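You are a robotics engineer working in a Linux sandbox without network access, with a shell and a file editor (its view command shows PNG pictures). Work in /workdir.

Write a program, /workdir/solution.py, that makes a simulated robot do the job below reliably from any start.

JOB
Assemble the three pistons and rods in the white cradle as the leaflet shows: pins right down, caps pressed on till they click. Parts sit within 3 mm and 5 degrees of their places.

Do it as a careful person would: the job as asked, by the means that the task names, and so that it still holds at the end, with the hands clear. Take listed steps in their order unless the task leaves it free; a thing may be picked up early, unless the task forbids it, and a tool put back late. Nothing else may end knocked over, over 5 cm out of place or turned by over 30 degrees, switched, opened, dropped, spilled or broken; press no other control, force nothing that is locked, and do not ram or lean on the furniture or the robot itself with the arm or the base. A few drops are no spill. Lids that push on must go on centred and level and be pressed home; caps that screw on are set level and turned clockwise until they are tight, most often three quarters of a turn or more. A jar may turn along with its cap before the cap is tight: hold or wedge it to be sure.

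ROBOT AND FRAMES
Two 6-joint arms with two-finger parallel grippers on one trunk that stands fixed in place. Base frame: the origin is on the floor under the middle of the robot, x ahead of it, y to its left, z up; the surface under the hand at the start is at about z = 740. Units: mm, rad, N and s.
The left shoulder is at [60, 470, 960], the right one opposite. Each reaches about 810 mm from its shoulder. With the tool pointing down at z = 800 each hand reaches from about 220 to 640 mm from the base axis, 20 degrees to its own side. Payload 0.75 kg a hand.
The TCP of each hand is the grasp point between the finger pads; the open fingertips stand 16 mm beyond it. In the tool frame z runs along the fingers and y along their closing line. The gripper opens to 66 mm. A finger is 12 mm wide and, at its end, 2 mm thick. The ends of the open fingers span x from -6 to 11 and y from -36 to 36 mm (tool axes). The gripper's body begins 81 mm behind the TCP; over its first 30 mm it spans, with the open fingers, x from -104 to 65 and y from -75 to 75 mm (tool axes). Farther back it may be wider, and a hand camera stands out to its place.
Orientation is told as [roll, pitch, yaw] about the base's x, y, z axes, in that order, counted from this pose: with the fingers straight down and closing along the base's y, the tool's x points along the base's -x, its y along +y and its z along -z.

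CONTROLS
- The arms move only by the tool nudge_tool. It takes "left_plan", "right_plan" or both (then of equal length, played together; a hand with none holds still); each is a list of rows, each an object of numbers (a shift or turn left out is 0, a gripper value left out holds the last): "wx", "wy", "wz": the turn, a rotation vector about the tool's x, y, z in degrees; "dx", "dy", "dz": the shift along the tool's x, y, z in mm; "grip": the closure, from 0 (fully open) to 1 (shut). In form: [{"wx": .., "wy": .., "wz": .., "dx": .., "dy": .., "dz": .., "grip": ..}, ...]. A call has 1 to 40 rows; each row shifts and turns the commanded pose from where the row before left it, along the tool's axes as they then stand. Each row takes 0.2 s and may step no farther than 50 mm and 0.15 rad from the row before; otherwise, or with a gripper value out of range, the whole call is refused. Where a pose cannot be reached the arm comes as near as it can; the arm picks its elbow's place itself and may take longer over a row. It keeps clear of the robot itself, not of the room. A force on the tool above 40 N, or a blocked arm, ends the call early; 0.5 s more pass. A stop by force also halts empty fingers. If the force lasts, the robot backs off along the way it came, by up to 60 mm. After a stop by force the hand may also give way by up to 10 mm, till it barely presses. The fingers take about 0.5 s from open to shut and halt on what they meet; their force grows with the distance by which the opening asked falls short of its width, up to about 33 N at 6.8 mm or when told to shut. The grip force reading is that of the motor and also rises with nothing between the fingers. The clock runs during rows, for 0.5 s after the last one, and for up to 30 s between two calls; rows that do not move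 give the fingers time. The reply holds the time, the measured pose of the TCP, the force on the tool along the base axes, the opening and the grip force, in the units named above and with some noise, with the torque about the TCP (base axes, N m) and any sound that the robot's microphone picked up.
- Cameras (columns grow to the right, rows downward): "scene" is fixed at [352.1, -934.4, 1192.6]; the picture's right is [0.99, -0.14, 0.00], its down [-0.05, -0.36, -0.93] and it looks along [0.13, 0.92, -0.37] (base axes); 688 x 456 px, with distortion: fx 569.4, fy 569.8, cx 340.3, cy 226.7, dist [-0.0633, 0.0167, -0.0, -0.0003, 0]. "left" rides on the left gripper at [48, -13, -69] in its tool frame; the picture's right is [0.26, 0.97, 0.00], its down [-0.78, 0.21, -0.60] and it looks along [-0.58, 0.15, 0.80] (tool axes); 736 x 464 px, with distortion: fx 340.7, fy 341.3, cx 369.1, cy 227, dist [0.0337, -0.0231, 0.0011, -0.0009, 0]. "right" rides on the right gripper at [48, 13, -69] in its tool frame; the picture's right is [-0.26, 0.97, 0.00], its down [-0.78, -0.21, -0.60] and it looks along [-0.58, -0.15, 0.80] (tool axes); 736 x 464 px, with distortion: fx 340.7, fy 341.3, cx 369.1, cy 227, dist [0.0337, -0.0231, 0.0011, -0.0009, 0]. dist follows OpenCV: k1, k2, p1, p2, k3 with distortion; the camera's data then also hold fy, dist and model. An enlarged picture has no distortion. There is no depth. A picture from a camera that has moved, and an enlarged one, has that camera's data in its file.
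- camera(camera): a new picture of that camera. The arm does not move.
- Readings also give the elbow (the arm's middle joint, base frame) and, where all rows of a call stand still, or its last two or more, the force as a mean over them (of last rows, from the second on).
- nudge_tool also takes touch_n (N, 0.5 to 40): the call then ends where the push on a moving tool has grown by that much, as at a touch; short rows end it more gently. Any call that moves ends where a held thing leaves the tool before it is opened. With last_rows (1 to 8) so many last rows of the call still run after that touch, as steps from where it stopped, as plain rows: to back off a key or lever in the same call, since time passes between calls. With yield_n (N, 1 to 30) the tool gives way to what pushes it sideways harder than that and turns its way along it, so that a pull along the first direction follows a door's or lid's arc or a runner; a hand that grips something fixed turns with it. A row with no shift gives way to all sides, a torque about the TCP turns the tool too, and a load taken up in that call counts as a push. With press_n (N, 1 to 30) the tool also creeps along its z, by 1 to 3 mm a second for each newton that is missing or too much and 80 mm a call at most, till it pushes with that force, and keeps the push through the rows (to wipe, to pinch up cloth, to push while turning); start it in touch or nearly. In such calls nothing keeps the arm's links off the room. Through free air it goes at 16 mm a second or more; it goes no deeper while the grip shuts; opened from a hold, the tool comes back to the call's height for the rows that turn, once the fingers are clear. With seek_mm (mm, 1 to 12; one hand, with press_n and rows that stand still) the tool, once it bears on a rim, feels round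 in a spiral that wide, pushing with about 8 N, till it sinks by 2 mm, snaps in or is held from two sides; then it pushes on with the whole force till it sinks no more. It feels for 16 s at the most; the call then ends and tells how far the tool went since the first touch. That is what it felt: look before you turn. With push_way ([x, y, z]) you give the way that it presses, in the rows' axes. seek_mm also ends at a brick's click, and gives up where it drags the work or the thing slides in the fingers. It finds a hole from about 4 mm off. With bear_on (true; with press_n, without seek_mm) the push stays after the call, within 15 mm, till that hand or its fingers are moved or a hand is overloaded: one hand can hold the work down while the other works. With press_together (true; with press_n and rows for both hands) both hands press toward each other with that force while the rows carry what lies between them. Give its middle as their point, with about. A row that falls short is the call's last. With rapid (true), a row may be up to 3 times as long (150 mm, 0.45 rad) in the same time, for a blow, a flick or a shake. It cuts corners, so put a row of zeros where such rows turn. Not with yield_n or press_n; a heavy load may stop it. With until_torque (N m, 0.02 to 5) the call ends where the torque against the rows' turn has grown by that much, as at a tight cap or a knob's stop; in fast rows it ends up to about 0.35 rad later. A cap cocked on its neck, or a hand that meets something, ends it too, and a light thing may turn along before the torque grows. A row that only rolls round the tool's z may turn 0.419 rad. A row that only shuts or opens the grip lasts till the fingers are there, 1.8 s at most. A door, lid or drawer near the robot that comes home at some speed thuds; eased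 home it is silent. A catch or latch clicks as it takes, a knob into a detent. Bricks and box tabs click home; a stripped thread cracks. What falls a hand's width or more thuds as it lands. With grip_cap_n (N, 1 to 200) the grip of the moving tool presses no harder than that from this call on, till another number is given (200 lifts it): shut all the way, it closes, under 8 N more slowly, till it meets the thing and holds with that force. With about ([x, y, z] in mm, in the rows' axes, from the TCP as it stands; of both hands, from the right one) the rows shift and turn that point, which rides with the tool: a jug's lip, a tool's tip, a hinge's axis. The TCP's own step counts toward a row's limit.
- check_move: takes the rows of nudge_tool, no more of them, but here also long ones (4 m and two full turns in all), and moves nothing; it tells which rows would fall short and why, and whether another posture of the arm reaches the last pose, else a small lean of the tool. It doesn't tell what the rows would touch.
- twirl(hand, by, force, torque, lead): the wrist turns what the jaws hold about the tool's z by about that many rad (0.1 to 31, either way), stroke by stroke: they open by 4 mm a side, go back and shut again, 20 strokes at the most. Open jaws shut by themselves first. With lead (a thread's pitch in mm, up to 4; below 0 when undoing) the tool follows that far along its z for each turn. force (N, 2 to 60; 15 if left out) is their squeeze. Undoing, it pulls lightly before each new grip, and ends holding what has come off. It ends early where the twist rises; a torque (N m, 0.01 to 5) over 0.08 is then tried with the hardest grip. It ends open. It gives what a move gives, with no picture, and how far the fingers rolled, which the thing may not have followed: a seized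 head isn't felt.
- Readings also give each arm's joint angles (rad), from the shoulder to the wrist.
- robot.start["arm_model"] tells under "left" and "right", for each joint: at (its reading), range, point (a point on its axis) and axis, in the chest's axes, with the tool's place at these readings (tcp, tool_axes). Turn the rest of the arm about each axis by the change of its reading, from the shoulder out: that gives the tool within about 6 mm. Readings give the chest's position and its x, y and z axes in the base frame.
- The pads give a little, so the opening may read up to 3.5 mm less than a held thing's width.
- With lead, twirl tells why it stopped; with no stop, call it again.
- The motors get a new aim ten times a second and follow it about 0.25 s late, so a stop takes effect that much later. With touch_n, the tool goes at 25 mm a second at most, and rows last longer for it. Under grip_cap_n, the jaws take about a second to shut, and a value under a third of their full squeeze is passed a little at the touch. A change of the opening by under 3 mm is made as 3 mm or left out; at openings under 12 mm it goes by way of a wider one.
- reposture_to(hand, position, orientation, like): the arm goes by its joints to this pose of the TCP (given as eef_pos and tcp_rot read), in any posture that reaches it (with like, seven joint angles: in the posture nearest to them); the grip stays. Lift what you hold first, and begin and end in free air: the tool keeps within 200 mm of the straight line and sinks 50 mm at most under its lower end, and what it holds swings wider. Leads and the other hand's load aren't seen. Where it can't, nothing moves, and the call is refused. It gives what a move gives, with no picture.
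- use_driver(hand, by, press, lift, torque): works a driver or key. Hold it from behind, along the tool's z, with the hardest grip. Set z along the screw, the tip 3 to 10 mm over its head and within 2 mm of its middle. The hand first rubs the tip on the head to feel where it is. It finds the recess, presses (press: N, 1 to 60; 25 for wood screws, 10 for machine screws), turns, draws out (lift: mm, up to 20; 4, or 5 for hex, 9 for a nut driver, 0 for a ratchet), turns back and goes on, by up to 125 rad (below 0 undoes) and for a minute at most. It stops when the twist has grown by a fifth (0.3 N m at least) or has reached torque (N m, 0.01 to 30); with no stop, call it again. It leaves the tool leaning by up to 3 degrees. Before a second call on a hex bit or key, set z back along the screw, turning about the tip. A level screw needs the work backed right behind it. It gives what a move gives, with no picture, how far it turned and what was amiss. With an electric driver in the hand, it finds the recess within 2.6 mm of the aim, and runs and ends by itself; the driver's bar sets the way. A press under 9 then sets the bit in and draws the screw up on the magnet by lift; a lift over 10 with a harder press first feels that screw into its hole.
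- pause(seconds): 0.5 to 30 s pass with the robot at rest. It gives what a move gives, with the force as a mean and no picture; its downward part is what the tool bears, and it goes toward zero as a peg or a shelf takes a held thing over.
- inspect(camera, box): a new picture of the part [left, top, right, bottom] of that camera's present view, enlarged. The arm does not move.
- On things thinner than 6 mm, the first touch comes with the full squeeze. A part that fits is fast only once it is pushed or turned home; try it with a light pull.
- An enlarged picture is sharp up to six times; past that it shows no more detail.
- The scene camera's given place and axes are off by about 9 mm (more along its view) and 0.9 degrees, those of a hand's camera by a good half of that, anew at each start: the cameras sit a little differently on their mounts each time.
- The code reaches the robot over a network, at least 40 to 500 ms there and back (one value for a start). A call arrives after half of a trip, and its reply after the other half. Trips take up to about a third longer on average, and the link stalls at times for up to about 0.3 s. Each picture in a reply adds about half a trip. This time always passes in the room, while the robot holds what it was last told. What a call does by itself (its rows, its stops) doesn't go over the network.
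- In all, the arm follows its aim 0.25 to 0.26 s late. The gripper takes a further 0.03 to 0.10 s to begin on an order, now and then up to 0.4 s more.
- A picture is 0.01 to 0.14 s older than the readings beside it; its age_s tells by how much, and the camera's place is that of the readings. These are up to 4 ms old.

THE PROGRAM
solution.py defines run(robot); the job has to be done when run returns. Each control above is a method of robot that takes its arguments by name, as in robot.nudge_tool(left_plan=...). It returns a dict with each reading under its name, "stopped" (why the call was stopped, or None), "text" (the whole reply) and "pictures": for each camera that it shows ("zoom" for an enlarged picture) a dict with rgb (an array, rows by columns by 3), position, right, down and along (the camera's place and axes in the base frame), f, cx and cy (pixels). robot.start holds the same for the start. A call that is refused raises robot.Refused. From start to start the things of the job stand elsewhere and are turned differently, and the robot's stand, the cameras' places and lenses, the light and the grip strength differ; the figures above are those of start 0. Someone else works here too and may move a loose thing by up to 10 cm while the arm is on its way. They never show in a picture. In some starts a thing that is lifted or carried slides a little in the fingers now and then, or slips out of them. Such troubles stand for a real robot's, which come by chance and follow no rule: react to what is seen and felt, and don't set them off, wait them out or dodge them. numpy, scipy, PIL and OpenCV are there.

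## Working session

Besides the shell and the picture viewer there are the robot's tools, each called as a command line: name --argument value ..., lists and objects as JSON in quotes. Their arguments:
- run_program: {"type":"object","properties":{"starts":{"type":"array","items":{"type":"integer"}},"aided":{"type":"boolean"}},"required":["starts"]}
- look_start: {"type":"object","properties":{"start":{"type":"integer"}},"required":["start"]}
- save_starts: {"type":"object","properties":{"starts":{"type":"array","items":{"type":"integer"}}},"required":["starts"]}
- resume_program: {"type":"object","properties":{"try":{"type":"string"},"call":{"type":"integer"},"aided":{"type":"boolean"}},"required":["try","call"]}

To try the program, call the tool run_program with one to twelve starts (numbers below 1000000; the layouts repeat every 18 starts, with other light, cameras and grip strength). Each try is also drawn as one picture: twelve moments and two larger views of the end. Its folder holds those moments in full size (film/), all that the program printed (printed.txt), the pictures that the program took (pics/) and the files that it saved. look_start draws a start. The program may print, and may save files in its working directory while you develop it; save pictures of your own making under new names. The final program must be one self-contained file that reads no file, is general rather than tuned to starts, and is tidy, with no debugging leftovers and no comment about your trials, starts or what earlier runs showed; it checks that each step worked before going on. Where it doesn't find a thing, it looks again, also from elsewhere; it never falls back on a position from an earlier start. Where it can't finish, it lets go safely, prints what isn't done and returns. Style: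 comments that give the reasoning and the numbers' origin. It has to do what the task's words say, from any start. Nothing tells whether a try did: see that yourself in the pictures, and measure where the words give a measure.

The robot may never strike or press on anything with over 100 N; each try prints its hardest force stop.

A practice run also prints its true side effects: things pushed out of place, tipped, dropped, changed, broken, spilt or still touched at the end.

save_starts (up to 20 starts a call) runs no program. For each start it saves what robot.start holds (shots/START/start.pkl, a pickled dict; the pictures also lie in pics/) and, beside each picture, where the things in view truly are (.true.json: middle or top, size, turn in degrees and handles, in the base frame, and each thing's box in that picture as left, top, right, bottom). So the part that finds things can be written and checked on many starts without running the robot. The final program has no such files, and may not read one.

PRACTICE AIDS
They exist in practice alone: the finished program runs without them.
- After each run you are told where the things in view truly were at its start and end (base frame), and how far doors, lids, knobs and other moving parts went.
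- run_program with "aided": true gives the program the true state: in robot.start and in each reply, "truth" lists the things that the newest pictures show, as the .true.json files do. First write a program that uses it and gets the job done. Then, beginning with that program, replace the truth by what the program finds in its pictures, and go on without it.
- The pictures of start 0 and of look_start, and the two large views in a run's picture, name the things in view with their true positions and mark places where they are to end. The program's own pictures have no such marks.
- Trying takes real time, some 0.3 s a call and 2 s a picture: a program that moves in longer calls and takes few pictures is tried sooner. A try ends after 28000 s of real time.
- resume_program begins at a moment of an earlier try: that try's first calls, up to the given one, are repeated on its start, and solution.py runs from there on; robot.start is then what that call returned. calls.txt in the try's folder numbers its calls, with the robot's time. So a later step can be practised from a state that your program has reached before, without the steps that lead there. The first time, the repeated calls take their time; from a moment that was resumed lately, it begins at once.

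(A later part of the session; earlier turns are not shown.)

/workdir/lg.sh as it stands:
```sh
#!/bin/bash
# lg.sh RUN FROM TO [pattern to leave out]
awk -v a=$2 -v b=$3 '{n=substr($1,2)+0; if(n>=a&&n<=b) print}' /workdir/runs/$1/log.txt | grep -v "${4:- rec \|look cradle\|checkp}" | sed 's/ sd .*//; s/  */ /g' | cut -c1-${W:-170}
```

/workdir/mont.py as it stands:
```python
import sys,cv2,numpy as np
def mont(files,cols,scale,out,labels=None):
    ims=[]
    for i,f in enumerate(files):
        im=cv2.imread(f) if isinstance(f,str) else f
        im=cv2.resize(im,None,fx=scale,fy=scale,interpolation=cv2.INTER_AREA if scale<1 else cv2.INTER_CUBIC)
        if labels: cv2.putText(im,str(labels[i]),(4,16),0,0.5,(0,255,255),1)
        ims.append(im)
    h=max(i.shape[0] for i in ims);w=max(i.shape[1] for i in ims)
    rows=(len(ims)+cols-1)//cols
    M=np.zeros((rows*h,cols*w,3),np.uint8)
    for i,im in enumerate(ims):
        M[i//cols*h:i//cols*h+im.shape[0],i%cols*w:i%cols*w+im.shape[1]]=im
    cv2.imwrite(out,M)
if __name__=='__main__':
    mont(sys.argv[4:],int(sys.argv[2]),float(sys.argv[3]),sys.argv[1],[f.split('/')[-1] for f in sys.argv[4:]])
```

run_program --starts '[3,5,9,10,12,13]'

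```text
start 3: the program ran to its end; ended at 5705 s after 3336 calls; force stops 0; side effects: none; picture: runs/041_start3/film.png
truly, at the start (base frame, mm): piston middle [580.0, 373.0, 779.0], turned -86.0 degrees; connecting rod middle [625.0, -225.0, 748.0], turned -92.0 degrees; gudgeon pin middle [452.0, 301.0, 763.0], turned -86.0 degrees; piston middle [587.0, 283.0, 779.0], turned -86.0 degrees; connecting rod middle [678.0, -309.0, 748.0], turned -85.0 degrees; gudgeon pin middle [455.0, 253.0, 763.0], turned -86.0 degrees; piston middle [594.0, 193.0, 779.0], turned -86.0 degrees; connecting rod middle [671.0, -435.0, 748.0], turned -83.0 degrees; gudgeon pin middle [459.0, 205.0, 763.0], turned -86.0 degrees; big-end cap middle [474.0, -212.0, 748.0], turned -97.0 degrees; big-end cap middle [411.0, -297.0, 748.0], turned -93.0 degrees; big-end cap middle [531.0, -323.0, 748.0], turned -67.0 degrees
truly, at the end (base frame, mm): piston middle [638.0, -104.0, 779.0], turned 94.0 degrees; connecting rod middle [563.0, 70.0, 778.0], turned 95.0 degrees; gudgeon pin middle [452.0, 301.0, 763.0], turned -86.0 degrees; piston middle [624.0, 75.0, 779.0], turned -85.0 degrees; connecting rod middle [577.0, -108.0, 778.0], turned -86.0 degrees; gudgeon pin middle [460.0, -27.0, 789.0], turned -135.0 degrees; piston middle [631.0, -14.0, 779.0], turned -86.0 degrees; connecting rod middle [568.0, -19.0, 778.0], turned -86.0 degrees; gudgeon pin middle [621.0, 74.0, 780.0], turned -118.0 degrees; big-end cap middle [474.0, -212.0, 748.0], turned -97.0 degrees; big-end cap middle [411.0, -297.0, 748.0], turned -93.0 degrees; big-end cap middle [531.0, -323.0, 748.0], turned -67.0 degrees
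FAILED the same part has been tried too often
[3336] 7896 1122 ['207 test drop piston', '781 the piston is not where it was', '953 test drop rod', '1188 test drop pin', '1343 the pin did not go into its hole', '1449 the pin did not go into its hole', '1562 the pin did not go into its hole', '1674 the pin did not go into its hole', '1791 the pin did not go into its hole', '1901 the pin did not go into its hole', '2010 the pin did not go into its hole', '2116 the pin did not go into its hole', '2225 the pin did not go into its hole', '2329 the pin did not go into its hole', '2436 the pin did not go into its hole', '2540 the pin did not go into its hole', '2648 the pin did not go into its hole', '2762 the pin did not go into its hole', '2867 the pin did not go into its hole', '2976 the pin did not go into its hole', '3091 the pin did not go into its hole', '3202 the pin did not go into its hole', '3321 the pin did not go into its hole']

start 5: the program ran to its end; ended at 369 s after 250 calls; force stops 0; side effects: none; picture: runs/041_start5/film.png
truly, at the start (base frame, mm): piston middle [596.0, 361.0, 779.0], turned -88.0 degrees; connecting rod middle [596.0, -248.0, 748.0], turned -83.0 degrees; gudgeon pin middle [464.0, 294.0, 763.0], turned -88.0 degrees; piston middle [599.0, 271.0, 779.0], turned -88.0 degrees; connecting rod middle [643.0, -334.0, 748.0], turned -85.0 degrees; gudgeon pin middle [466.0, 246.0, 763.0], turned -88.0 degrees; piston middle [603.0, 182.0, 779.0], turned -88.0 degrees; connecting rod middle [664.0, -430.0, 748.0], turned -81.0 degrees; gudgeon pin middle [468.0, 198.0, 763.0], turned -88.0 degrees; big-end cap middle [392.0, -117.0, 748.0], turned -100.0 degrees; big-end cap middle [524.0, -364.0, 748.0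], turned -89.0 degrees; big-end cap middle [393.0, -335.0, 748.0], turned -73.0 degrees
truly, at the end (base frame, mm): piston middle [502.0, 452.0, 766.0], turned -111.0 degrees; connecting rod middle [596.0, -248.0, 748.0], turned -83.0 degrees; gudgeon pin middle [464.0, 294.0, 763.0], turned -88.0 degrees; piston middle [627.0, 62.0, 779.0], turned -88.0 degrees; connecting rod middle [643.0, -334.0, 748.0], turned -85.0 degrees; gudgeon pin middle [466.0, 246.0, 763.0], turned -88.0 degrees; piston middle [631.0, -27.0, 779.0], turned -89.0 degrees; connecting rod middle [664.0, -430.0, 748.0], turned -81.0 degrees; gudgeon pin middle [468.0, 198.0, 763.0], turned -88.0 degrees; big-end cap middle [392.0, -117.0, 748.0], turned -100.0 degrees; big-end cap middle [524.0, -364.0, 748.0], turned -89.0 degrees; big-end cap middle [393.0, -335.0, 748.0], turned -73.0 degrees
FAILED the same part has been tried too often
[250] 416 59 ['204 test drop piston', '213 out of reach', '215 out of reach', '217 out of reach', '219 out of reach', '221 out of reach', '223 out of reach', '225 out of reach', '227 out of reach', '229 out of reach', '231 out of reach', '233 out of reach', '235 out of reach', '237 out of reach', '239 out of reach', '241 out of reach', '243 out of reach', '245 out of reach', '247 out of reach', '249 out of reach']

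start 9: the program ran to its end; ended at 10369 s after 3965 calls; force stops 1, the hardest at 40 N; side effects: none; picture: runs/041_start9/film.png
truly, at the start (base frame, mm): piston middle [566.0, 402.0, 779.0], turned -84.0 degrees; connecting rod middle [662.0, -183.0, 748.0], turned -69.0 degrees; gudgeon pin middle [440.0, 325.0, 763.0], turned -84.0 degrees; piston middle [576.0, 312.0, 779.0], turned -84.0 degrees; connecting rod middle [655.0, -287.0, 748.0], turned -82.0 degrees; gudgeon pin middle [445.0, 277.0, 763.0], turned -84.0 degrees; piston middle [586.0, 223.0, 779.0], turned -84.0 degrees; connecting rod middle [619.0, -420.0, 748.0], turned -85.0 degrees; gudgeon pin middle [451.0, 230.0, 763.0], turned -84.0 degrees; big-end cap middle [543.0, -232.0, 748.0], turned -85.0 degrees; big-end cap middle [414.0, -194.0, 748.0], turned -111.0 degrees; big-end cap middle [466.0, -374.0, 748.0], turned -117.0 degrees
truly, at the end (base frame, mm): piston middle [640.0, -73.0, 779.0], turned -82.0 degrees; connecting rod middle [560.0, 98.0, 778.0], turned -83.0 degrees; gudgeon pin middle [440.0, 325.0, 763.0], turned -84.0 degrees; piston middle [621.0, 105.0, 779.0], turned -84.0 degrees; connecting rod middle [578.0, -80.0, 778.0], turned -84.0 degrees; gudgeon pin middle [617.0, 105.0, 780.0], turned 18.0 degrees; piston middle [631.0, 17.0, 779.0], turned -84.0 degrees; connecting rod middle [567.0, 9.0, 778.0], turned -83.0 degrees; gudgeon pin middle [639.0, 61.0, 759.0], turned -87.0 degrees; big-end cap middle [543.0, -232.0, 748.0], turned -85.0 degrees; big-end cap middle [414.0, -194.0, 748.0], turned -111.0 degrees; big-end cap middle [466.0, -374.0, 748.0], turned -117.0 degrees
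FAILED the same part has been tried too often
[3965] 14750 4249 ['127 the force on the tool passed its limit a', '268 test drop rod', '498 test drop pin', '785 a pin is not to be found', '950 a pin is not to be found', '1118 a pin is not to be found', '1372 no hand can take the pin where it lies', '1543 a pin is not to be found', '1711 a pin is not to be found', '1881 a pin is not to be found', '2049 a pin is not to be found', '2219 a pin is not to be found', '2383 a pin is not to be found', '2568 no hand can take the pin where it lies', '2744 no hand can take the pin where it lies', '2914 a pin is not to be found', '3083 a pin is not to be found', '3254 a pin is not to be found', '3422 a pin is not to be found', '3591 a pin is not to be found', '3759 a pin is not to be found']

start 10: the program ran to its end; ended at 1549 s after 992 calls; force stops 0; side effects: none; picture: runs/041_start10/film.png
truly, at the start (base frame, mm): piston middle [578.0, 402.0, 779.0], turned -84.0 degrees; connecting rod middle [607.0, -187.0, 748.0], turned -84.0 degrees; gudgeon pin middle [451.0, 328.0, 763.0], turned -84.0 degrees; piston middle [587.0, 313.0, 779.0], turned -84.0 degrees; connecting rod middle [676.0, -263.0, 748.0], turned -75.0 degrees; gudgeon pin middle [455.0, 280.0, 763.0], turned -84.0 degrees; piston middle [595.0, 223.0, 779.0], turned -84.0 degrees; connecting rod middle [633.0, -403.0, 748.0], turned -120.0 degrees; gudgeon pin middle [460.0, 232.0, 763.0], turned -84.0 degrees; big-end cap middle [394.0, -94.0, 748.0], turned -74.0 degrees; big-end cap middle [437.0, -275.0, 748.0], turned -59.0 degrees; big-end cap middle [501.0, -288.0, 748.0], turned -55.0 degrees
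truly, at the end (base frame, mm): piston middle [645.0, -73.0, 779.0], turned -84.0 degrees; connecting rod middle [567.0, 99.0, 778.0], turned -84.0 degrees; gudgeon pin middle [633.0, 16.0, 780.0], turned 22.0 degrees; piston middle [628.0, 105.0, 779.0], turned -84.0 degrees; connecting rod middle [585.0, -78.0, 779.0], turned -85.0 degrees; gudgeon pin middle [642.0, -73.0, 780.0], turned 174.0 degrees; piston middle [637.0, 16.0, 779.0], turned -84.0 degrees; connecting rod middle [576.0, 11.0, 778.0], turned -85.0 degrees; gudgeon pin middle [624.0, 105.0, 780.0], turned 40.0 degrees; big-end cap middle [508.0, 93.0, 779.0], turned -84.0 degrees; big-end cap middle [526.0, -84.0, 779.0], turned -85.0 degrees; big-end cap middle [517.0, 6.0, 779.0], turned -85.0 degrees
DONE
[992] 2139 101 ['92 test drop piston', '269 test drop rod', '889 test drop cap']

start 12: the program ran to its end; ended at 1669 s after 1098 calls; force stops 0; side effects: none; picture: runs/041_start12/film.png
truly, at the start (base frame, mm): piston middle [585.0, 408.0, 779.0], turned -85.0 degrees; connecting rod middle [662.0, -161.0, 748.0], turned -82.0 degrees; gudgeon pin middle [457.0, 334.0, 763.0], turned -85.0 degrees; piston middle [592.0, 318.0, 779.0], turned -85.0 degrees; connecting rod middle [684.0, -266.0, 748.0], turned -108.0 degrees; gudgeon pin middle [461.0, 287.0, 763.0], turned -85.0 degrees; piston middle [600.0, 228.0, 779.0], turned -85.0 degrees; connecting rod middle [645.0, -391.0, 748.0], turned -105.0 degrees; gudgeon pin middle [465.0, 239.0, 763.0], turned -85.0 degrees; big-end cap middle [553.0, -199.0, 748.0], turned -68.0 degrees; big-end cap middle [474.0, -304.0, 748.0], turned -76.0 degrees; big-end cap middle [523.0, -299.0, 748.0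], turned -91.0 degrees
truly, at the end (base frame, mm): piston middle [647.0, -70.0, 779.0], turned -85.0 degrees; connecting rod middle [571.0, 104.0, 778.0], turned -85.0 degrees; gudgeon pin middle [635.0, 20.0, 780.0], turned -7.0 degrees; piston middle [631.0, 109.0, 779.0], turned -85.0 degrees; connecting rod middle [586.0, -74.0, 778.0], turned -86.0 degrees; gudgeon pin middle [643.0, -70.0, 780.0], turned 174.0 degrees; piston middle [639.0, 20.0, 779.0], turned -85.0 degrees; connecting rod middle [578.0, 16.0, 778.0], turned -86.0 degrees; gudgeon pin middle [628.0, 109.0, 780.0], turned 22.0 degrees; big-end cap middle [512.0, 99.0, 779.0], turned -85.0 degrees; big-end cap middle [519.0, 11.0, 779.0], turned -86.0 degrees; big-end cap middle [527.0, -78.0, 779.0], turned -86.0 degrees
DONE
[1098] 2441 228 ['191 test drop piston', '562 test drop rod', '686 test drop pin']

start 13: the program ran to its end; ended at 1369 s after 922 calls; force stops 0; side effects: none; picture: runs/041_start13/film.png
truly, at the start (base frame, mm): piston middle [612.0, 366.0, 779.0], turned -89.0 degrees; connecting rod middle [597.0, -229.0, 748.0], turned -85.0 degrees; gudgeon pin middle [479.0, 301.0, 763.0], turned -89.0 degrees; piston middle [614.0, 276.0, 779.0], turned -89.0 degrees; connecting rod middle [676.0, -323.0, 748.0], turned -86.0 degrees; gudgeon pin middle [480.0, 253.0, 763.0], turned -89.0 degrees; piston middle [616.0, 186.0, 779.0], turned -89.0 degrees; connecting rod middle [614.0, -449.0, 748.0], turned -99.0 degrees; gudgeon pin middle [482.0, 205.0, 763.0], turned -89.0 degrees; big-end cap middle [381.0, -124.0, 748.0], turned -127.0 degrees; big-end cap middle [488.0, -273.0, 748.0], turned -97.0 degrees; big-end cap middle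 [543.0, -319.0, 748.0], turned -93.0 degrees
truly, at the end (base frame, mm): piston middle [644.0, -113.0, 779.0], turned -89.0 degrees; connecting rod middle [579.0, 65.0, 778.0], turned -88.0 degrees; gudgeon pin middle [638.0, -22.0, 780.0], turned -43.0 degrees; piston middle [640.0, 67.0, 779.0], turned -89.0 degrees; connecting rod middle [583.0, -114.0, 778.0], turned -88.0 degrees; gudgeon pin middle [641.0, -113.0, 780.0], turned -80.0 degrees; piston middle [642.0, -22.0, 779.0], turned -89.0 degrees; connecting rod middle [581.0, -24.0, 778.0], turned -89.0 degrees; gudgeon pin middle [636.0, 67.0, 780.0], turned -143.0 degrees; big-end cap middle [520.0, 63.0, 779.0], turned -88.0 degrees; big-end cap middle [524.0, -116.0, 779.0], turned -88.0 degrees; big-end cap middle [522.0, -25.0, 779.0], turned -89.0 degrees
DONE
[922] 1985 82 ['119 test drop piston', '282 test drop rod', '464 test drop pin']
```

```bash
cd /workdir; W=150 ./lg.sh 041_start3 203 900 " rec \|look \|checkp\|creep\|hold\|at grasp\|shut\|lowered\|hunt\|sits" | head -70
```

```text
[206] TEST DROP piston [387.95 -39.02 842.55] 0.0
[207] TROUBLE the right arm was stopped: test drop piston
[214] found piston [326. -39.7 737.4] [167.8 -89.8 106.5] False True
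[214] plan piston -1 0.9 right x 19 z 1 lean-148 roll -7 spun [-253.8 0. 19.3] [180. -14.7 0. ]
[321] found piston [355.1 -35.1 776.5] [180. 0.3 5.7] False True
[403] found piston [355. -36. 776.3] [-180. 0.5 6.2] False True
[485] found piston [355.1 -35.3 776.5] [180. 0.4 5.8] False True
[699] plan piston -1 0.93 right x 48 z -5 lean 44 roll 0 [ 0.6 -90. 37.7] [0. 0. 0.]
[781] found piston [354.9 -36.1 776.1] [-0. 0.3 6.3] False False
[781] TROUBLE the piston is not where it was
[781] plan piston -1 0.92 right x 41 z -1 lean 32 roll 0 spun [ 0.6 -90. 37.7] [0. 0. 0.]
[807] over [ 0.15 1. 12.65 0.2 0.23 0.39]
[810] down 5 [1.14 0.89 9.94 0.36 0.07 0.38]
[860] found piston [ 629.1 -109.4 803. ] [-84.1 39.9 2.1] True True
[860] plan piston -1 0.45 right x 47 z -0 lean 90 roll 90 [-288.8 -200. 51.7] [-135. 90. 0.]
[882] plan piston -1 0.98 right x 29 z 11 lean136 roll 0 spun [-157.2 0. 47.3] [180. -14.7 0. ]
```

```bash
cd /workdir && W=150 ./lg.sh 041_start3 208 245 "look cradle\|checkp\|creep" | head -70; ls runs/041_start3 | grep "o02[0-4]" | tr '\n' ' '
```

```text
[211] rec piston [377. -38. 770.] askew 0 share 0.12 shown 881 merit 0.12 [465.7 -60.7 777.9] [ -0. 0. 103.]
[211] rec piston [377. -38. 770.] askew 0 share 0.09 shown 857 merit 0.09 [470.5 -59.8 778.4] [ 0. -0. 110.1]
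[211] rec piston [377. -38. 770.] askew 0 share 0.10 shown 963 merit 0.10 [362. -33.7 759.3] [ -0. -14.8 -178.5]
[211] rec piston [377. -38. 770.] askew 0 share 0.11 shown 1044 merit 0.11 [359.3 1.5 758.9] [ 0. -14.8 -132.7]
[211] rec piston [377. -38. 770.] askew 0 share 0.09 shown 1044 merit 0.09 [362.2 -32.8 759.2] [ 180. -14.7 -177.3]
[211] rec piston [377. -38. 770.] askew 0 share 0.11 shown 1072 merit 0.11 [362.5 -27.5 759. ] [ 180. -14.7 -169.2]
[211] rec piston [377. -38. 770.] askew 0 share 0.14 shown 777 merit 0.14 [320.7 -25.8 791.8] [-176. 89.9 154.2]
[211] rec piston [377. -38. 770.] askew 0 share 0.16 shown 798 merit 0.16 [319.7 -26. 791.2] [ 98.7 90. -110.5]
[211] rec piston [377. -38. 770.] askew 0 share 0.14 shown 664 merit 0.14 [463.8 -34.7 739.5] [ 99.1 -89.9 -121.4]
[211] rec piston [377. -38. 770.] askew 0 share 0.14 shown 671 merit 0.14 [463.6 -34.8 739.4] [ 134.7 -89.9 -111. ]
[211] rec piston [377. -38. 770.] askew 1 share 0.71 shown 681 merit 0.00 [340.4 -22.2 731.9] [ 124.4 -64.9 -132.6]
[211] rec piston [377. -38. 770.] askew 1 share 0.75 shown 708 merit 0.00 [340.4 -21.4 732. ] [ 23.5 -64.2 -131.2]
[211] rec piston [377. -38. 770.] askew 1 share 0.74 shown 677 merit 0.00 [340.9 -24. 730.3] [ 150. -66.5 -137.1]
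[211] rec piston [377. -38. 770.] askew 1 share 0.73 shown 645 merit 0.00 [340.7 -21.5 732.4] [ 104.3 -63.8 -131.7]
[211] rec piston [377. -38. 770.] askew 1 share 0.71 shown 721 merit 0.00 [340.6 -25. 730.2] [ 70.6 -67.4 -138.6]
[211] rec piston [377. -38. 770.] askew 1 share 0.48 shown 510 merit 0.00 [345.5 -29.1 731.9] [ 24.6 -64.7 -155.6]
[213] hunt [([326.0, -33.0], 3680, np.False_), ([777.0, 169.0], 15759, np.False_), ([649.0, 603.0], 2574, np.False_)]
[214] rec piston [326. -33. 755.] askew 0 share 0.15 shown 1086 merit 0.15 [297.4 -43.4 778.1] [ 0. -0.1 10. ]
[214] rec piston [326. -33. 755.] askew 0 share 0.14 shown 1090 merit 0.14 [297.8 -45.7 779. ] [-0.1 0. 14.9]
[214] rec piston [326. -33. 755.] askew 0 share 0.12 shown 1109 merit 0.12 [316.8 -41.5 759. ] [ 0. -14.7 77.9]
[214] rec piston [326. -33. 755.] askew 0 share 0.11 shown 1109 merit 0.11 [316.4 -41.2 758.9] [ 0. -14.7 73.5]
[214] rec piston [326. -33. 755.] askew 0 share 0.14 shown 1088 merit 0.14 [309.6 -41.2 758.4] [-180. -14.7 63.4]
[214] rec piston [326. -33. 755.] askew 0 share 0.11 shown 1107 merit 0.11 [307.6 -38.3 758.9] [-180. -14.7 57. ]
[214] rec piston [326. -33. 755.] askew 0 share 0.23 shown 816 merit 0.23 [325.9 -36.5 791.8] [91.7 89.9 5.2]
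[214] rec piston [326. -33. 755.] askew 0 share 0.22 shown 853 merit 0.22 [326. -36.4 791.9] [ 120.1 90. -145.7]
[214] rec piston [326. -33. 755.] askew 0 share 0.86 shown 356 merit 0.86 [326. -39.7 737.4] [167.8 -89.8 106.5]
[214] rec piston [326. -33. 755.] askew 0 share 0.83 shown 383 merit 0.83 [326. -39.6 737.6] [ 84.9 -89.9 88.4]
[214] found piston [326. -39.7 737.4] [167.8 -89.8 106.5] False True
[214] sits piston -1 [-281. 94.05 -40.91 -68.93 -69.35 -68.88]
[214] plan piston -1 0.9 right x 19 z 1 lean-148 roll -7 spun [-253.8 0. 19.3] [180. -14.7 0. ]
[216] look piston share 0.52 shown 1034 [324. -38.3 738.9] [-157.7 -89.9 72.2] moved [ 1.5 -1.95 1.6 0.15 0.06 0.08]
[216] look piston share 0.24 shown 1021 [331.1 -45.5 736.5] [140. -72.2 111.6] moved [ -1. 4.61 -6.16 -22.49 -15.51 -8.5 ]
[216] look piston share 0.33 shown 976 [316.7 -45.2 740.5] [-152.9 -81.9 90.4] moved [ 3.06 -9.72 -4.82 23.12 -7.72 2.2 ]
[216] look piston share 0.56 shown 1030 [326.6 -35.9 739.1] [ 31.3 -89.1 -130.1] moved [ 1.66 0.83 3.76 -13.13 0.88 -0.49]
[216] look piston share 0.42 shown 966 [329.7 -45.6 736.5] [161.6 -83.3 90.6] moved [ -0.96 3.28 -6.09 -22.13 -6.48 -0.79]
[216] look piston share 0.35 shown 986 [326.6 -41.7 734.8] [173.2 -81.3 86.4] moved [ -2.61 0.44 -2.04 -14.64 -8.52 0.14]
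[216] look piston share 0.29 shown 965 [330.3 -42.3 737. ] [124.3 -84.2 128.1] moved [ -0.42 4.08 -2.86 -21.8 -3.95 -4. ]
[220] at grasp [ 0.23 0.14 -0.62] [-0.63 0.22 -0.36 -0.1 0.55 0.1 ]
[221] shut 54.8 [-1.37 0.15 0.25 -0.15 0.2 0.04]
[223] look piston share 0.49 shown 908 [324.2 -36.6 775.2] [ 31.9 -89.3 -116.1] moved [ 0.37 0.08 0.92 1.17 1.07 -0.16]
[223] look piston share 0.27 shown 880 [317.6 -44.7 770.2] [-139.5 -77.2 77.2] moved [ -4.64 -7.16 -6.65 22.87 -10.84 6.41]
[223] look piston share 0.14 shown 871 [316.2 -40.2 772.2] [-95. -82.1 32.3] moved [-2.61 -8.18 -2.02 22.57 -1.78 7.81]
[223] look piston share 0.31 shown 902 [329. -42.8 771.5] [171.3 -81.7 78. ] moved [ -3.4 4.43 -5.68 -25.39 -7.95 0.9 ]
[223] look piston share 0.41 shown 909 [320.5 -35.8 775.8] [ 41.2 -87.8 -113.9] moved [ 1.05 -3.47 1.97 12.51 2.28 -1.1 ]
[223] look piston share 0.26 shown 976 [330.7 -43.8 770.4] [140.3 -77.6 110.5] moved [ -4.51 6.03 -6.77 -23.81 -10.64 -5.48]
[223] look piston share 0.35 shown 923 [320.8 -42. 771.8] [179.9 -81.6 111.5] moved [-3.05 -3.77 -4.18 16.74 -7.89 -1.07]
[223] hold [31.8 0.9 -8.9] [ -7.5 32.8 176.2]
[226] look piston share 0.55 shown 907 [351.6 -43.5 781.2] [179.3 -14.7 4. ] moved [ 0.09 -0.02 0.14 -0. 0.25 -0.01]
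[226] look piston share 0.22 shown 853 [347.8 -31.7 781.7] [-155. -11.8 -7. ] moved [ -2.73 -12.1 -1.3 23.11 -0.31 11.01]
[226] look piston share 0.29 shown 868 [343.9 -31.8 785.6] [-155.8 0.2 -0.3] moved [ -5.5 -12.15 -6.07 24.23 -13.55 7.21]
[226] look piston share 0.28 shown 782 [342.9 -36.8 782.8] [-156.2 -7.4 9.6] moved [-7.52 -7.34 -3.61 25.52 -8.05 -4.08]
[226] look piston share 0.35 shown 822 [352.9 -35.2 779.4] [-158.6 -17.2 8.2] moved [ 1.38 -8.24 2.23 23.19 2.05 -4.52]
[226] look piston share 0.22 shown 925 [345.2 -36.1 785.6] [-170.4 -2.4 -4.3] moved [ -4.59 -7.77 -5.7 9.01 -11.33 9.06]
[226] look piston share 0.22 shown 926 [340.4 -38.7 786.5] [-168.1 10.3 6.2] moved [ -9.16 -5.55 -7.84 12.5 -24.86 0.21]
[226] hold [31.8 1. -8.9] [ -7.5 33.1 176.2]
[236] lowered [ 1.19 -1.13 1.31 0.12 0.24 0.77]
[240] look piston share 0.19 shown 1013 [354.4 -41.1 760. ] [179.7 -14.6 4.2] moved [ 1.7 -0.66 0.43 0.03 -0.33 -0.27]
[240] look piston share 0.37 shown 915 [349.9 -34.6 765.5] [-157.2 -5.7 7.6] moved [-0.78 -7.45 -5.91 23.67 -9.78 -1.81]
[240] look piston share 0.53 shown 980 [354.2 -46.5 767.7] [157.9 -2. 6.4] moved [ 3.16 4.77 -7.11 -21.39 -12.21 -4.96]
[240] look piston share 0.22 shown 983 [351.3 -31.3 766. ] [-153.4 -1. -1. ] moved [ 0.88 -10.65 -6.05 26.05 -12.57 7.96]
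[240] look piston share 0.38 shown 953 [354.7 -35.9 764.6] [-168.1 -5.2 7.5] moved [ 3.53 -5.83 -3.84 12.79 -10.06 -2.6 ]
[240] look piston share 0.51 shown 997 [354.3 -45.6 764.9] [161.2 -1.6 6.4] moved [ 2.52 3.8 -4.35 -18.12 -12.76 -4.67]
[240] look piston share 0.28 shown 1005 [348.9 -35.8 770.4] [-168.3 7.3 5.9] moved [ -0.58 -6.24 -10.93 12. -22.33 0.19]
[242] rec piston [378. -40. 770.] askew 0 share 0.47 shown 1187 merit 0.47 [354.2 -46.2 778.3] [0. 0.1 5. ]
[242] rec piston [378. -40. 770.] askew 0 share 0.49 shown 1174 merit 0.49 [354.7 -46.1 777.2] [0. 0.1 6.2]
[242] rec piston [378. -40. 770.] askew 0 share 0.34 shown 1011 merit 0.34 [366.4 -41. 759.6] [ 0. -14.7 6.5]
[242] rec piston [378. -40. 770.] askew 0 share 0.33 shown 1013 merit 0.33 [367.7 -35.6 758.6] [ 0. -14.7 0.7]
[242] rec piston [378. -40. 770.] askew 0 share 0.29 shown 1054 merit 0.29 [366.9 -43.1 759. ] [180. -14.7 6.6]
[242] rec piston [378. -40. 770.] askew 0 share 0.32 shown 1059 merit 0.32 [367.6 -35.6 758.8] [-180. -14.7 0.3]
[242] rec piston [378. -40. 770.] askew 0 share 0.21 shown 834 merit 0.21 [462.1 -31.6 791.6] [62.2 90. 61.4]
o0205_look_0.jpg o0213_hunt.jpg o0214_rec_piston_83_0.jpg o0214_rec_piston_85_0.jpg o0216_look_0.jpg o0216_lookb_0.jpg o0216_lookc_0.jpg o0216_lookd_0.jpg o0216_looke_0.jpg o0216_lookf_0.jpg o0216_lookg_0.jpg o0223_look_0.jpg o0223_lookb_0.jpg o0223_lookc_0.jpg o0223_lookd_0.jpg o0223_looke_0.jpg o0223_lookf_0.jpg o0223_lookg_0.jpg o0226_look_0.jpg o0226_lookb_0.jpg o0226_lookc_0.jpg o0226_lookd_0.jpg o0226_looke_0.jpg o0226_lookf_0.jpg o0226_lookg_0.jpg o0240_look_0.jpg o0240_lookb_0.jpg o0240_lookc_0.jpg o0240_lookd_0.jpg o0240_looke_0.jpg o0240_lookf_0.jpg o0240_lookg_0.jpg o0242_rec_piston_47_0.jpg o0242_rec_piston_49_0.jpg o0244_hunt.jpg o0247_hunt.jpg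 
```

```bash
cd /workdir/runs/041_start3 && python3 ../../mont.py /workdir/m.png 3 0.6 o0213_hunt.jpg o0214_rec_piston_85_0.jpg o0216_lookd_0.jpg o0226_look_0.jpg o0240_lookc_0.jpg o0242_rec_piston_49_0.jpg; cat ../../sol/d_vision.py
```

```text
# ------------------------------------------------------------------------------------------------ fitting shapes
# Everything is measured by laying a model's edges on the edges in a picture.

class View:
    """A picture without distortion."""

    def __init__(self, picture):
        self.rgb = np.asarray(picture["rgb"], np.float32)
        self.f, self.centre = float(picture["f"]), np.array([picture["cx"], picture["cy"]], float)
        self.size = np.array(self.rgb.shape[1::-1])
        self.blurs = {}

    def project(self, P):
        return self.f * P[..., :2] / np.maximum(P[..., 2:], 1.0) + self.centre

    def rays(self, uv):
        return np.c_[(uv - self.centre) / self.f, np.ones(len(uv))]

    def grid(self):
        """Every third pixel: colours by row and column, and their places as one list."""
        rgb = self.blurred(1)[::3, ::3]
        return rgb, 3.0 * np.indices(rgb.shape[:2]).reshape(2, -1).T[:, ::-1]

    def inside(self, uv, margin=3):
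        return ((uv > margin) & (uv < self.size - 1 - margin)).all(-1)

    def blurred(self, stride):
        if stride not in self.blurs:
            self.blurs[stride] = cv2.GaussianBlur(self.rgb, (0, 0), 0.8 * stride)
        return self.blurs[stride]

    def sample(self, uv, stride):
        u, v = np.moveaxis(uv.astype(np.float32), -1, 0)
        return cv2.remap(self.blurred(stride), u, v, cv2.INTER_LINEAR, borderMode=cv2.BORDER_REPLICATE)


class Shot:
    """The views from one place of a camera, and the fingers that stand in them."""

    def __init__(self, at, views, fingers):
        self.pose, self.views, self.fingers = at, views, fingers

    def placed(self, bodies):
        """The bodies as (model, pose in the camera's axes); the fingers come last."""
        return [(b.model, inv(self.pose) @ b.pose) for b in bodies] + [self.fingers]

    def ring(self, at, radius):
        """Points of a circle round a pose's z axis, in the camera's axes."""
        return apply(inv(self.pose) @ at, laid(arc(radius), 2, 0))

    def tone(self, at, radius):
        """The logarithm of the brightness along such a circle."""
        view = self.views[-1]
        return np.log(view.sample(view.project(self.ring(at, radius))[None], 1)[0].sum(1) + 20)


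def cast(placed, rays):
    """Depth, material, normal and index of what each ray meets first; where it meets nothing, the table."""
    n = len(rays)
    depth, stuff, normal, owner = np.full(n, 1e4), np.full(n, WOOD), np.zeros((n, 3)), np.full(n, -1)
    ways = rays / np.linalg.norm(rays, axis=1, keepdims=True)
    for k, (model, T) in enumerate(placed):
        mine = np.flatnonzero(np.linalg.norm(np.cross(ways, apply(T, model.middle)), axis=1) < model.radius)
        if not len(mine):
            continue
        P, N = apply(T, model.tris), model.normal @ T[:3, :3].T
        off = (N * P[:, 0]).sum(1)
        facing = np.flatnonzero((off < 0) & (P[..., 2].max(1) > 1))
        walls = np.cross(np.roll(P[facing], 1, 1), P[facing]).astype(np.float32)
        R = rays[mine].astype(np.float32)
        r, t = np.nonzero((R @ walls[:, 0].T <= 0) & (R @ walls[:, 1].T <= 0) & (R @ walls[:, 2].T <= 0))
        r, t = mine[r], facing[t]
        z = off[t] / np.minimum((rays[r] * N[t]).sum(1), -1e-9)
        order = np.argsort(-z)
        order = order[z[order] < depth[r[order]]]
        r, t = r[order], t[order]
        depth[r], stuff[r], normal[r], owner[r] = z[order], model.stuff[t], N[t], k
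    return depth, stuff, normal, owner


class Outline:
    """Points on those edges of placed[k] that show in a view, with the material on either side."""

    def __init__(self, view, placed, k, most=400):
        model, T = placed[k]
        A, B = apply(T, model.start), apply(T, model.start + model.piece)
        front = np.einsum("ij,ikj->ik", inv(T)[:3, 3] - model.start, model.flanks) > 0
        ua, ub = view.project(A), view.project(B)
        drawn = ((front[:, 0] != front[:, 1]) | (model.sharp & front[:, 0])) & (A[:, 2] > 15)
        length = np.linalg.norm(ub - ua, axis=1) * drawn * (view.inside(ua) | view.inside(ub))
        run = np.cumsum(length)
        step = max(3.0, run[-1] / (2 * most))
        marks = np.arange(step / 2, run[-1], step)
        i = np.searchsorted(run, marks)
        P = model.start[i] + model.piece[i] * (1 - (run[i] - marks) / length[i])[:, None]
        uv, z = view.project(apply(T, P)), apply(T, P)[:, 2]
        across = (ub - ua)[i][:, ::-1] * (1, -1) / length[i][:, None]
        hits = cast(placed, view.rays(np.r_[uv, uv - across, uv + across]))
        depth, stuff, normal, owner = (a.reshape(3, len(P), *a.shape[1:]) for a in hits)
        # Where two solids of a model meet flush there is nothing to see.
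        flush = ((stuff[1] == stuff[2]) & ((normal[1] * normal[2]).sum(1) > 0.85)
                 & (np.abs(depth[1] - depth[2]) < 2 + 8 * z / view.f))
        seen = view.inside(uv, 6) & (depth[0] > z - 0.4) & (owner[1:] == k).any(0) & ~flush
        self.points, self.across, self.stuff = P[seen], across[seen], stuff[1:, seen].T
        self.border = (owner[1] != owner[2])[seen]
        self.shown = seen.sum() * step * np.median(z) / view.f if seen.any() else 0.0     # mm of edge


def ramp(value, lo, hi):
    return np.clip((value - lo) / (hi - lo), 0, 1)


def likeness(rgb, stuff):
    """How well colours suit materials, 0 to 1; by hue wherever light and exposure may change."""
    total = rgb.sum(-1) + 12
    warm, green = (rgb[..., 0] - rgb[..., 2]) / total, (rgb[..., 1] - rgb[..., 0]) / total
    grey = ramp(warm, 0.22, 0.15) * ramp(green, -0.12, -0.06)
    table = {WOOD: ramp(total, 60, 140) * (0.5 + 0.5 * ramp(warm, 0.06, 0.12)), WHITE: grey * ramp(total, 150, 250),
             GREEN: ramp(green, 0.02, 0.08), IRON: 0.3 + 0.7 * grey, COPPER: ramp(warm, 0.02, 0.15),
             SHINY: np.ones_like(warm), BLACK: ramp(total, 520, 350), BROWN: ramp(warm, 0.08, 0.16),
             FINGER: ramp(total, 360, 260)}
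    return np.choose(np.broadcast_to(stuff, warm.shape), [table[k] for k in sorted(table)])


def colour_steps():
    """For each pair of materials, the way that the colour goes from one to the other; zero where it's not sure."""
    usual = {WOOD: (190, 140, 95), WHITE: (230, 222, 195), GREEN: (55, 120, 95), IRON: (90, 86, 88),
             COPPER: (170, 95, 40), BLACK: (25, 22, 20), BROWN: (105, 62, 38), FINGER: (35, 30, 25)}
    steps = np.zeros((9, 9, 3))
    for a, b in itertools.product(usual, repeat=2):
        steps[a, b] = np.subtract(usual[b], usual[a])
    for warm in (WOOD, BROWN, COPPER):      # iron may shine brighter than these, but never warmer
        steps[IRON, warm], steps[warm, IRON] = (1, 0, -1), (-1, 0, 1)
    for dark in (BLACK, FINGER):
        steps[dark, SHINY], steps[SHINY, dark] = 1, -1
    return steps


STEPS = colour_steps()


def match(view, outline, uv, sigma):
    """For each outline point, how many pixels across it the likeliest edge lies, and its worth from 0 to 1."""
    stride = 1 if sigma < 4 else 2 if sigma < 10 else 4
    reach = int(np.ceil(2.5 * sigma / stride)) + 2
    offsets = np.arange(-reach - 3, reach + 4) * stride
    line = uv[:, None] + offsets[None, :, None] * outline.across[:, None]
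    I = view.sample(line, stride)
    slope = (I[:, 4:-2] - I[:, 2:-4]) / 2
    a, b = outline.stuff.T
    strength = np.linalg.norm(slope, axis=2) * ((slope * STEPS[a, b][:, None]).sum(2) >= 0)
    suits = likeness(I[:, :-6], a[:, None]) * likeness(I[:, 6:], b[:, None]) * view.inside(line[:, 3:-3])
    lo, mid, hi = strength[:, :-2], strength[:, 1:-1], strength[:, 2:]
    # The grain of the pictures gives slopes of up to about 2.5 grey levels a pixel.
    worth = ((mid >= lo) & (mid > hi) & (mid > 2.5)) * mid / (mid + 8) * suits[:, 1:-1]
    offsets = offsets[4:-4]
    i, j = np.arange(len(uv)), np.argmax(worth * np.exp(-0.5 * (offsets / (sigma + 0.5)) ** 2), 1)
    peak = 0.5 * (lo - hi)[i, j] / np.minimum((lo - 2 * mid + hi)[i, j], -1e-6)
    return offsets[j] + stride * np.clip(peak, -0.5, 0.5), worth[i, j]


class Fit:
    """Moves cameras and bodies till the modelled edges lie on the pictured ones.

    loose: {shot or body: how far off it may be, as a spread or covariance in its own axes}; marks: bodies that
    stay, but whose edges hold the cameras; scene: all bodies, for what hides what; reach: how far off the edges may lie, in mm.
    Afterwards, by body: share (of its visible edges that were found) and shown (mm of them); by shot or body:
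    doubt (the covariance of its pose).
    """

    def __init__(self, shots, loose, marks, scene, reach):
        self.slot = {item: slice(6 * i, 6 * i + 6) for i, item in enumerate(loose)}
        first = {item: item.pose for item in loose}
        prior = np.linalg.inv(block_diag(*(c if c.ndim == 2 else np.diag(c ** 2) for c in loose.values())))
        traced = [b for b in scene if b in loose or b in marks]
        # The search narrows by a third each round, to the 0.2 mm by which the models' sharp edges are off.
        rounds = int(np.log(reach / 0.2) / 0.4) + 3
        for n in range(rounds):
            if n in (0, rounds // 2, rounds - 2):
                outlines = [(shot, view, body, Outline(view, shot.placed(scene), scene.index(body)))
                            for shot in shots for view in shot.views for body in traced]
                outlines = [o for o in outlines if len(o[3].points) >= 5]
            rows = [self.rows(*o, max(0.2, reach * np.exp(-0.4 * n))) for o in outlines]
            J, r, worth = (np.concatenate(a) for a in zip(*rows, (np.zeros((0, len(prior))), [], [])))
            off, x = np.concatenate([gap(first[item], item.pose) for item in loose]), np.zeros(len(prior))
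            for _ in range(5):
                # Wrong matches lose their weight; ten neighbouring points count as one measurement.
                weight = worth / (1 + 2 * (r - J @ x) ** 2) ** 2 / 10
                self.info = J.T @ (J * weight[:, None])
                x = np.linalg.solve(self.info + prior, J.T @ (weight * r) - prior @ off)
            for item in loose:
                item.pose = item.pose @ twist(x[self.slot[item]])
        covariance = np.linalg.inv(self.info + prior)
        self.doubt = {item: covariance[s, s] for item, s in self.slot.items()}
        self.shown, found = {b: 0.0 for b in traced}, {b: 0.0 for b in traced}
        for (_, _, body, outline), (J, r, worth) in zip(outlines, rows):
            self.shown[body] += outline.shown
            found[body] += outline.shown * np.mean((worth > 0.15) & (np.abs(r - J @ x) < 1.5))
        self.share = {b: found[b] / max(self.shown[b], 1e-9) for b in traced}
        self.outlines, self.last = outlines, rows

    def rows(self, shot, view, body, outline, reach):
        """One outline's equations, in units of the search's width."""
        T = inv(shot.pose) @ body.pose
        P, n = apply(T, outline.points), outline.across
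        sigma = np.clip(reach * view.f / np.median(P[:, 2]), 0.8, 40)
        r, worth = match(view, outline, view.project(P), sigma)
        g = view.f / P[:, 2:] * np.c_[n, -(n * P[:, :2]).sum(1) / P[:, 2]]
        J = np.zeros((len(P), 6 * len(self.slot)))
        if shot in self.slot:
            J[:, self.slot[shot]] = -np.c_[g, np.cross(P, g)]
        if body in self.slot:
            g = g @ T[:3, :3]
            J[:, self.slot[body]] = np.c_[g, np.cross(outline.points, g)]
        return J / sigma, r / sigma, worth


def search(shot, model, poses, reach, scene=(), keep=4, pixel=None):
    """Slides the model, at each of the poses, up to reach mm across the shot's last view; the best few poses.

    An edge counts for a place as far as it runs the same way as the model's edge, and against it where it
    crosses, so that clutter adds up to nothing. The picture is shrunk to pixels of so many mm, or of a 40th of the
    model's radius: the rougher the poses, the larger these have to be.
    """
    view, others = shot.views[-1], shot.placed(scene)
    depth = apply(inv(shot.pose) @ poses[0], model.middle)[2]
    scale = np.clip(depth / (view.f * (pixel or model.radius / 40)), 0.02, 1)
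    small = cv2.GaussianBlur(cv2.resize(view.rgb, None, fx=scale, fy=scale, interpolation=cv2.INTER_AREA), (0, 0), 0.7)
    slope = (cv2.Sobel(small, -1, 1, 0) + 1j * cv2.Sobel(small, -1, 0, 1)) / 8
    field = (slope ** 2).sum(2)
    field = field / (np.abs(field) + 60)
    m = int(reach * view.f * scale / max(depth, 20)) + 1
    field = np.pad(cv2.GaussianBlur(np.dstack([field.real, field.imag]).astype(np.float32), (0, 0), 1.2),
                   ((m + 1, m + 1), (m + 1, m + 1), (0, 0)))
    found = []
    for T in poses:
        local = inv(shot.pose) @ T
        outline = Outline(view, [(model, local)] + others, 0, 150)
        if len(outline.points) < 15:
            continue
        uv = np.round((view.project(apply(local, outline.points)) + 0.5) * scale - 0.5).astype(int) + 1
        way = (outline.across @ (1, 1j)) ** 2 * np.where(outline.border, 1.0, 0.5)
        score = sum(field[v:v + 2 * m + 1, u:u + 2 * m + 1] @ np.float32([w.real, w.imag]) for (u, v), w in zip(uv, way))
        v, u = np.unravel_index(np.argmax(score), score.shape)
        middle = apply(local, model.middle)
        slide = np.array([u - m, v - m, 0]) / scale * middle[2] / view.f
        found.append((score[v, u] / np.sqrt(len(uv)), shot.pose @ shift(*slide) @ local))
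    return [T for _, T in sorted(found, key=lambda f: -f[0])[:keep]]
```

View /workdir/m.png

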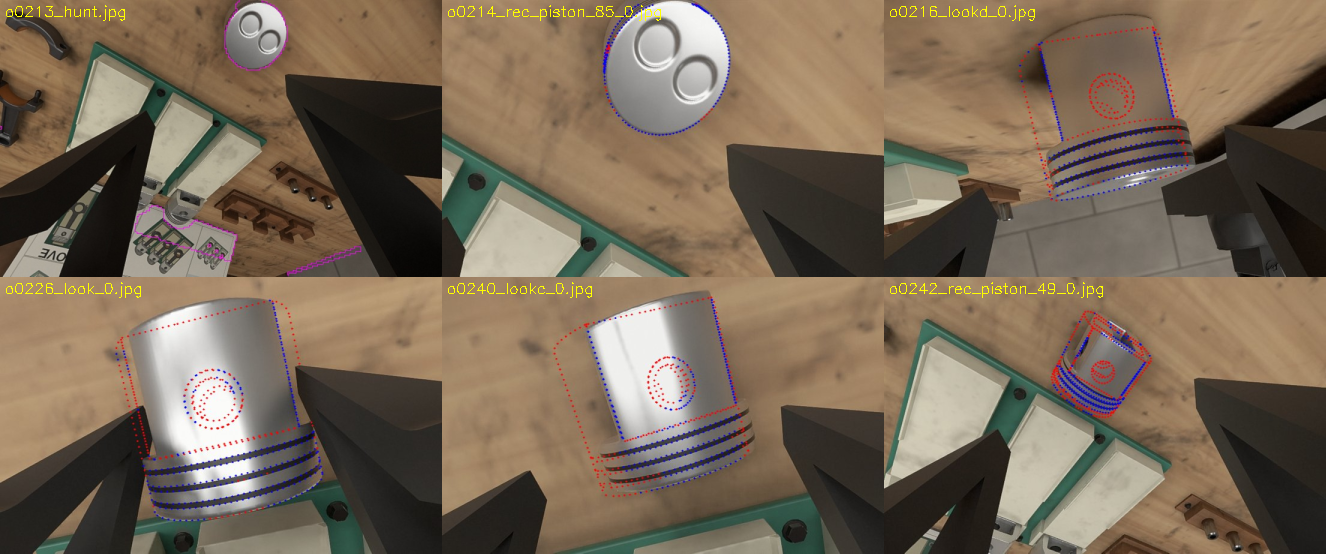

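```bash
cd /workdir && grep -n "clip" runs/041_start3/log.txt; W=150 ./lg.sh 041_start3 860 935 " rec \|look cradle\|checkp\|creep\|at grasp\|shut\|hunt" | awk '!/look piston share 0\.[0-5]/' | head -60
```

```text
2354:[912] clip 0.020704169 0.38649414517086333
[860] found piston [ 629.1 -109.4 803. ] [-84.1 39.9 2.1] True True
[860] sits piston -1 [ 17.54 2.71 23.95 -79.71 33.59 27.95]
[860] plan piston -1 0.45 right x 47 z -0 lean 90 roll 90 [-288.8 -200. 51.7] [-135. 90. 0.]
[863] look piston share 0.69 shown 1211 [ 627.8 -110.2 804.6] [-82.1 33.8 4.4] moved [-2.05 -0.43 -0.65 0.64 -2.57 -5.91]
[872] look piston share 0.73 shown 1245 [ 625.4 -112.4 833.5] [-82.9 34.3 3.5] moved [-0.84 0.48 -0.46 -0.59 0.14 -0.82]
[872] hold [32.7 -6.8 0.1] [ 89.8 -0.6 100.8]
[874] look piston share 0.91 shown 528 [ 330. -239.7 818.6] [-98.1 88.3 40.4] moved [-0.12 0.23 0.1 0.12 0.22 -1.01]
[874] hold [32.9 -6.4 0.2] [ 89.6 -0.4 101.9]
[879] lowered [ 0.11 0.12 -0.28 0.14 -0.05 -0.39]
[882] look piston share 0.71 shown 495 [ 331.4 -242.2 792.4] [ 96.4 89.2 -125.2] moved [ 0.27 -0.76 -0.99 0.4 -0.06 0.76]
[882] sits piston -1 [-287.82 -110.01 14.43 -100.62 42.75 100.86]
[882] plan piston -1 0.98 right x 29 z 11 lean136 roll 0 spun [-157.2 0. 47.3] [180. -14.7 0. ]
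[884] look piston share 0.68 shown 1091 [ 331.4 -242.3 790.3] [ 118.2 89.2 -102.9] moved [ 2.07 0.06 -0.07 -0.48 0.28 -0.08]
[891] look piston share 0.73 shown 589 [ 330. -239.5 827. ] [-76.7 87.9 62.6] moved [ 0.4 0.99 1.36 -0.94 -1.28 -2.02]
[891] hold [19.9 -0.2 -4.9] [ -1.4 -45.3 -177. ]
[895] look piston share 0.86 shown 1205 [444.9 -32.8 807.2] [178.6 -14.1 2.3] moved [-0.8 -0.67 0.67 -1.44 0.14 1.25]
[895] hold [20.6 0.2 -5. ] [ -3.3 -44.9 -177. ]
[904] lowered [ 1.49 -1.79 -0.25 0.27 0.19 -0.02]
[908] look piston share 0.82 shown 2111 [447.9 -31.8 788. ] [-179.8 -15. 3.6] moved [ 0.4 -2.16 -0.93 0.27 0.44 0.2 ]
[911] look piston share 0.79 shown 2396 [450.3 -30.9 785.5] [-179.4 -15. 3.6] moved [ 1.45 -0.28 3.23 0.19 0. 0.07]
[912] clip 0.020704169 0.38649414517086333
[912] sits piston -1 [-155.45 92.38 7.37 0.42 -15.03 -0.16]
[912] plan piston -1 0.96 right x 41 z 0 lean 40 roll 0 spun [ 0.6 -90. 37.7] [0. 0. 0.]
[915] look piston share 0.69 shown 2216 [450.9 -31.9 786. ] [ 1. -16.5 3.9] moved [ 0.7 -0.14 0.3 0.55 -1.46 0.26]
[923] look piston share 0.65 shown 938 [450.8 -31. 822. ] [ 2. -16.4 3.6] moved [ 0.01 0.16 0.37 0.21 -0.38 0.09]
[923] look piston share 0.65 shown 934 [450.8 -31.1 822. ] [ 1.9 -16.5 3.6] moved [ 0.01 0.13 0.37 0.11 -0.4 0.11]
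[923] look piston share 0.66 shown 921 [449.7 -31.5 823.2] [ 0.7 -15.2 3.5] moved [-0.76 -0.14 1.85 -1.16 0.81 -0.02]
[923] look piston share 0.66 shown 918 [450.7 -30.7 822.2] [ 3.2 -16.5 3.8] moved [-0.04 0.53 0.59 1.44 -0.43 0.28]
[923] look piston share 0.68 shown 814 [449.1 -31.5 823.9] [-20.9 -14.7 3.5] moved [ -1.15 -0.17 2.62 -22.66 1.31 0.26]
[923] hold [28.7 -0.2 8.6] [179.7 -39.6 0.1]
[926] look piston share 0.83 shown 1853 [ 611.3 -114. 811.4] [-0. 1.7 3.7] moved [-0.86 0.69 1.98 -0.46 1.49 -0.07]
[926] hold [29.7 -0.1 7. ] [-179.6 -41.1 -0.3]
[931] over [ 0.51 0.08 12.62 0.35 0.25 -0.23]
```

```bash
cd /workdir && ls runs/041_start3/pics | grep "^0*91[0-3]" ; sed -n '908,916p' runs/041_start3/calls.txt | cut -c1-100; grep -n "def logged_shot" -A14 lab2.py; cat t35.py | head -50
```

```text
911_zoom.json
911_zoom.png
913_zoom.json
913_zoom.png
908 2732.4 s inspect
909 2737.7 s nudge_tool
910 2738.0 s inspect
911 2738.4 s inspect
912 2739.1 s inspect
913 2748.0 s nudge_tool
914 2748.3 s inspect
915 2748.8 s inspect
916 2751.6 s nudge_tool
33:def logged_shot(run,call,opening,near):
34-    calls=[l.split()[-1] for l in open(f'/workdir/runs/{run}/calls.txt')]; ns=[call]
35-    while calls[ns[0]-2]=='inspect' and len(ns)<3: ns.insert(0,ns[0]-1)
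36-    files=sorted(glob.glob(f'/workdir/runs/{run}/pics/*_zoom.png'),key=lambda f:int(os.path.basename(f).split('_')[0])); pics=[loadpic(files[calls[:n].count('inspect')-1]) for n in ns]
37-    S=pickle.load(open(sorted(glob.glob(f'/workdir/runs/{run}/ck_*'))[0],'rb')); C=campose(pics[0]); best=None
38-    for (name,side),a in zip(SIDE.items(),S['arms']):
39-        R=np.array([[0.26*side,0.97,0],[-0.78,0.21*side,-0.6],[-0.58,0.15*side,0.8]]).T
40-        nominal=pose(Rotation.from_matrix(R).as_matrix(),(48,-13*side,-69))
41-        if side==near: return Shot(forward(side,backward(side,C@inv(nominal))+a['offset'])@a['mount'],[View(p) for p in pics],(Model(finger_solids(opening)),inv(a['mount'])))
42-def logged_arm(run,call):
43-    s=1
44-    for l in open(f'/workdir/runs/{run}/log.txt'):
45-        m=re.match(r'\[(\d+)\] plan .* (left|right) ',l)
46-        if m and int(m[1])<call: s=SIDE[m[2]]
47-    return s
exec(open('lab2.py').read())
tiles=[];DATA=[]
def crop(shot,T,flip,tag):
    v=shot.views[-1]; L=inv(shot.pose)@T; eye=inv(L)[:3,3]; s=np.sign(eye[2]); c=np.array([BORE,0,s*FLAT]); d=unit(eye-c); ang=np.degrees(np.arccos(abs(d[2])))
    if ang>72: return
    a=np.arctan2(d[1],d[0]); g=(np.indices((100,100)).transpose(1,2,0)-49.5)*0.22
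    P=c+np.dstack([g,np.zeros((100,100))])@rz(a).T
    im=np.ascontiguousarray(v.sample(v.project(apply(L,P)),1)[...,::-1].astype(np.uint8))
    cv2.putText(im,'%d%s'%(ang,' F'*flip),(0,10),0,0.4,(0,0,255)); tiles.append((not flip,ang,im)); DATA.append((v.rgb.astype(np.uint8),v.f,v.centre,L,flip,ang))
for s in (20,22,25,28,30,31,33,36,42,44):
    run=f'039_start{s}'; L=logged_looks(run); cs=[c for c in L if 'piston' in L[c] and set(L[c])<={'piston','cradle'}]
    if s==30:
        for l in open(f'runs/{run}/log.txt'):
            m=re.match(r'\[(\d+)\] rec piston .*merit 0.(84|91) \[(.*?)\] \[(.*?)\]',l)
            if m and int(m[1])>100: L[int(m[1])]={'piston':pose(Rotation.from_euler('xyz',np.array(m[4].split(),float),degrees=True).as_matrix(),np.array(m[3].split(),float))}
        cs=[110,113,127,130,140,158,162,183,186]
    else: cs=cs[::2]
    for c in cs:
        best=(0,)
        for side in (1,-1):
            try:
                shot=logged_shot(run,c,60,side); b=Body(PISTON,L[c]['piston'])
                if not np.isfinite(shot.pose).all(): continue
                b.pose=search(shot,PISTON,[b.pose],12)[0]; f=Fit([shot],{b:ASKEW},[],[b],3.0)
                best=max(best,(f.share[b],shot,b.pose),key=lambda x:x[0])
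            except Exception as e: pass
        if best[0]>0.65: crop(best[1],best[2],s==30 and c<185,c)
tiles=[t[2] for t in sorted(tiles,key=lambda t:t[:2])]; tiles+=[tiles[0]*0]*(-len(tiles)%14)
cv2.imwrite('viz/m.png',np.vstack([np.hstack(tiles[i:i+14]) for i in range(0,len(tiles),14)])); pickle.dump(DATA,open('holes.pkl','wb'))
```

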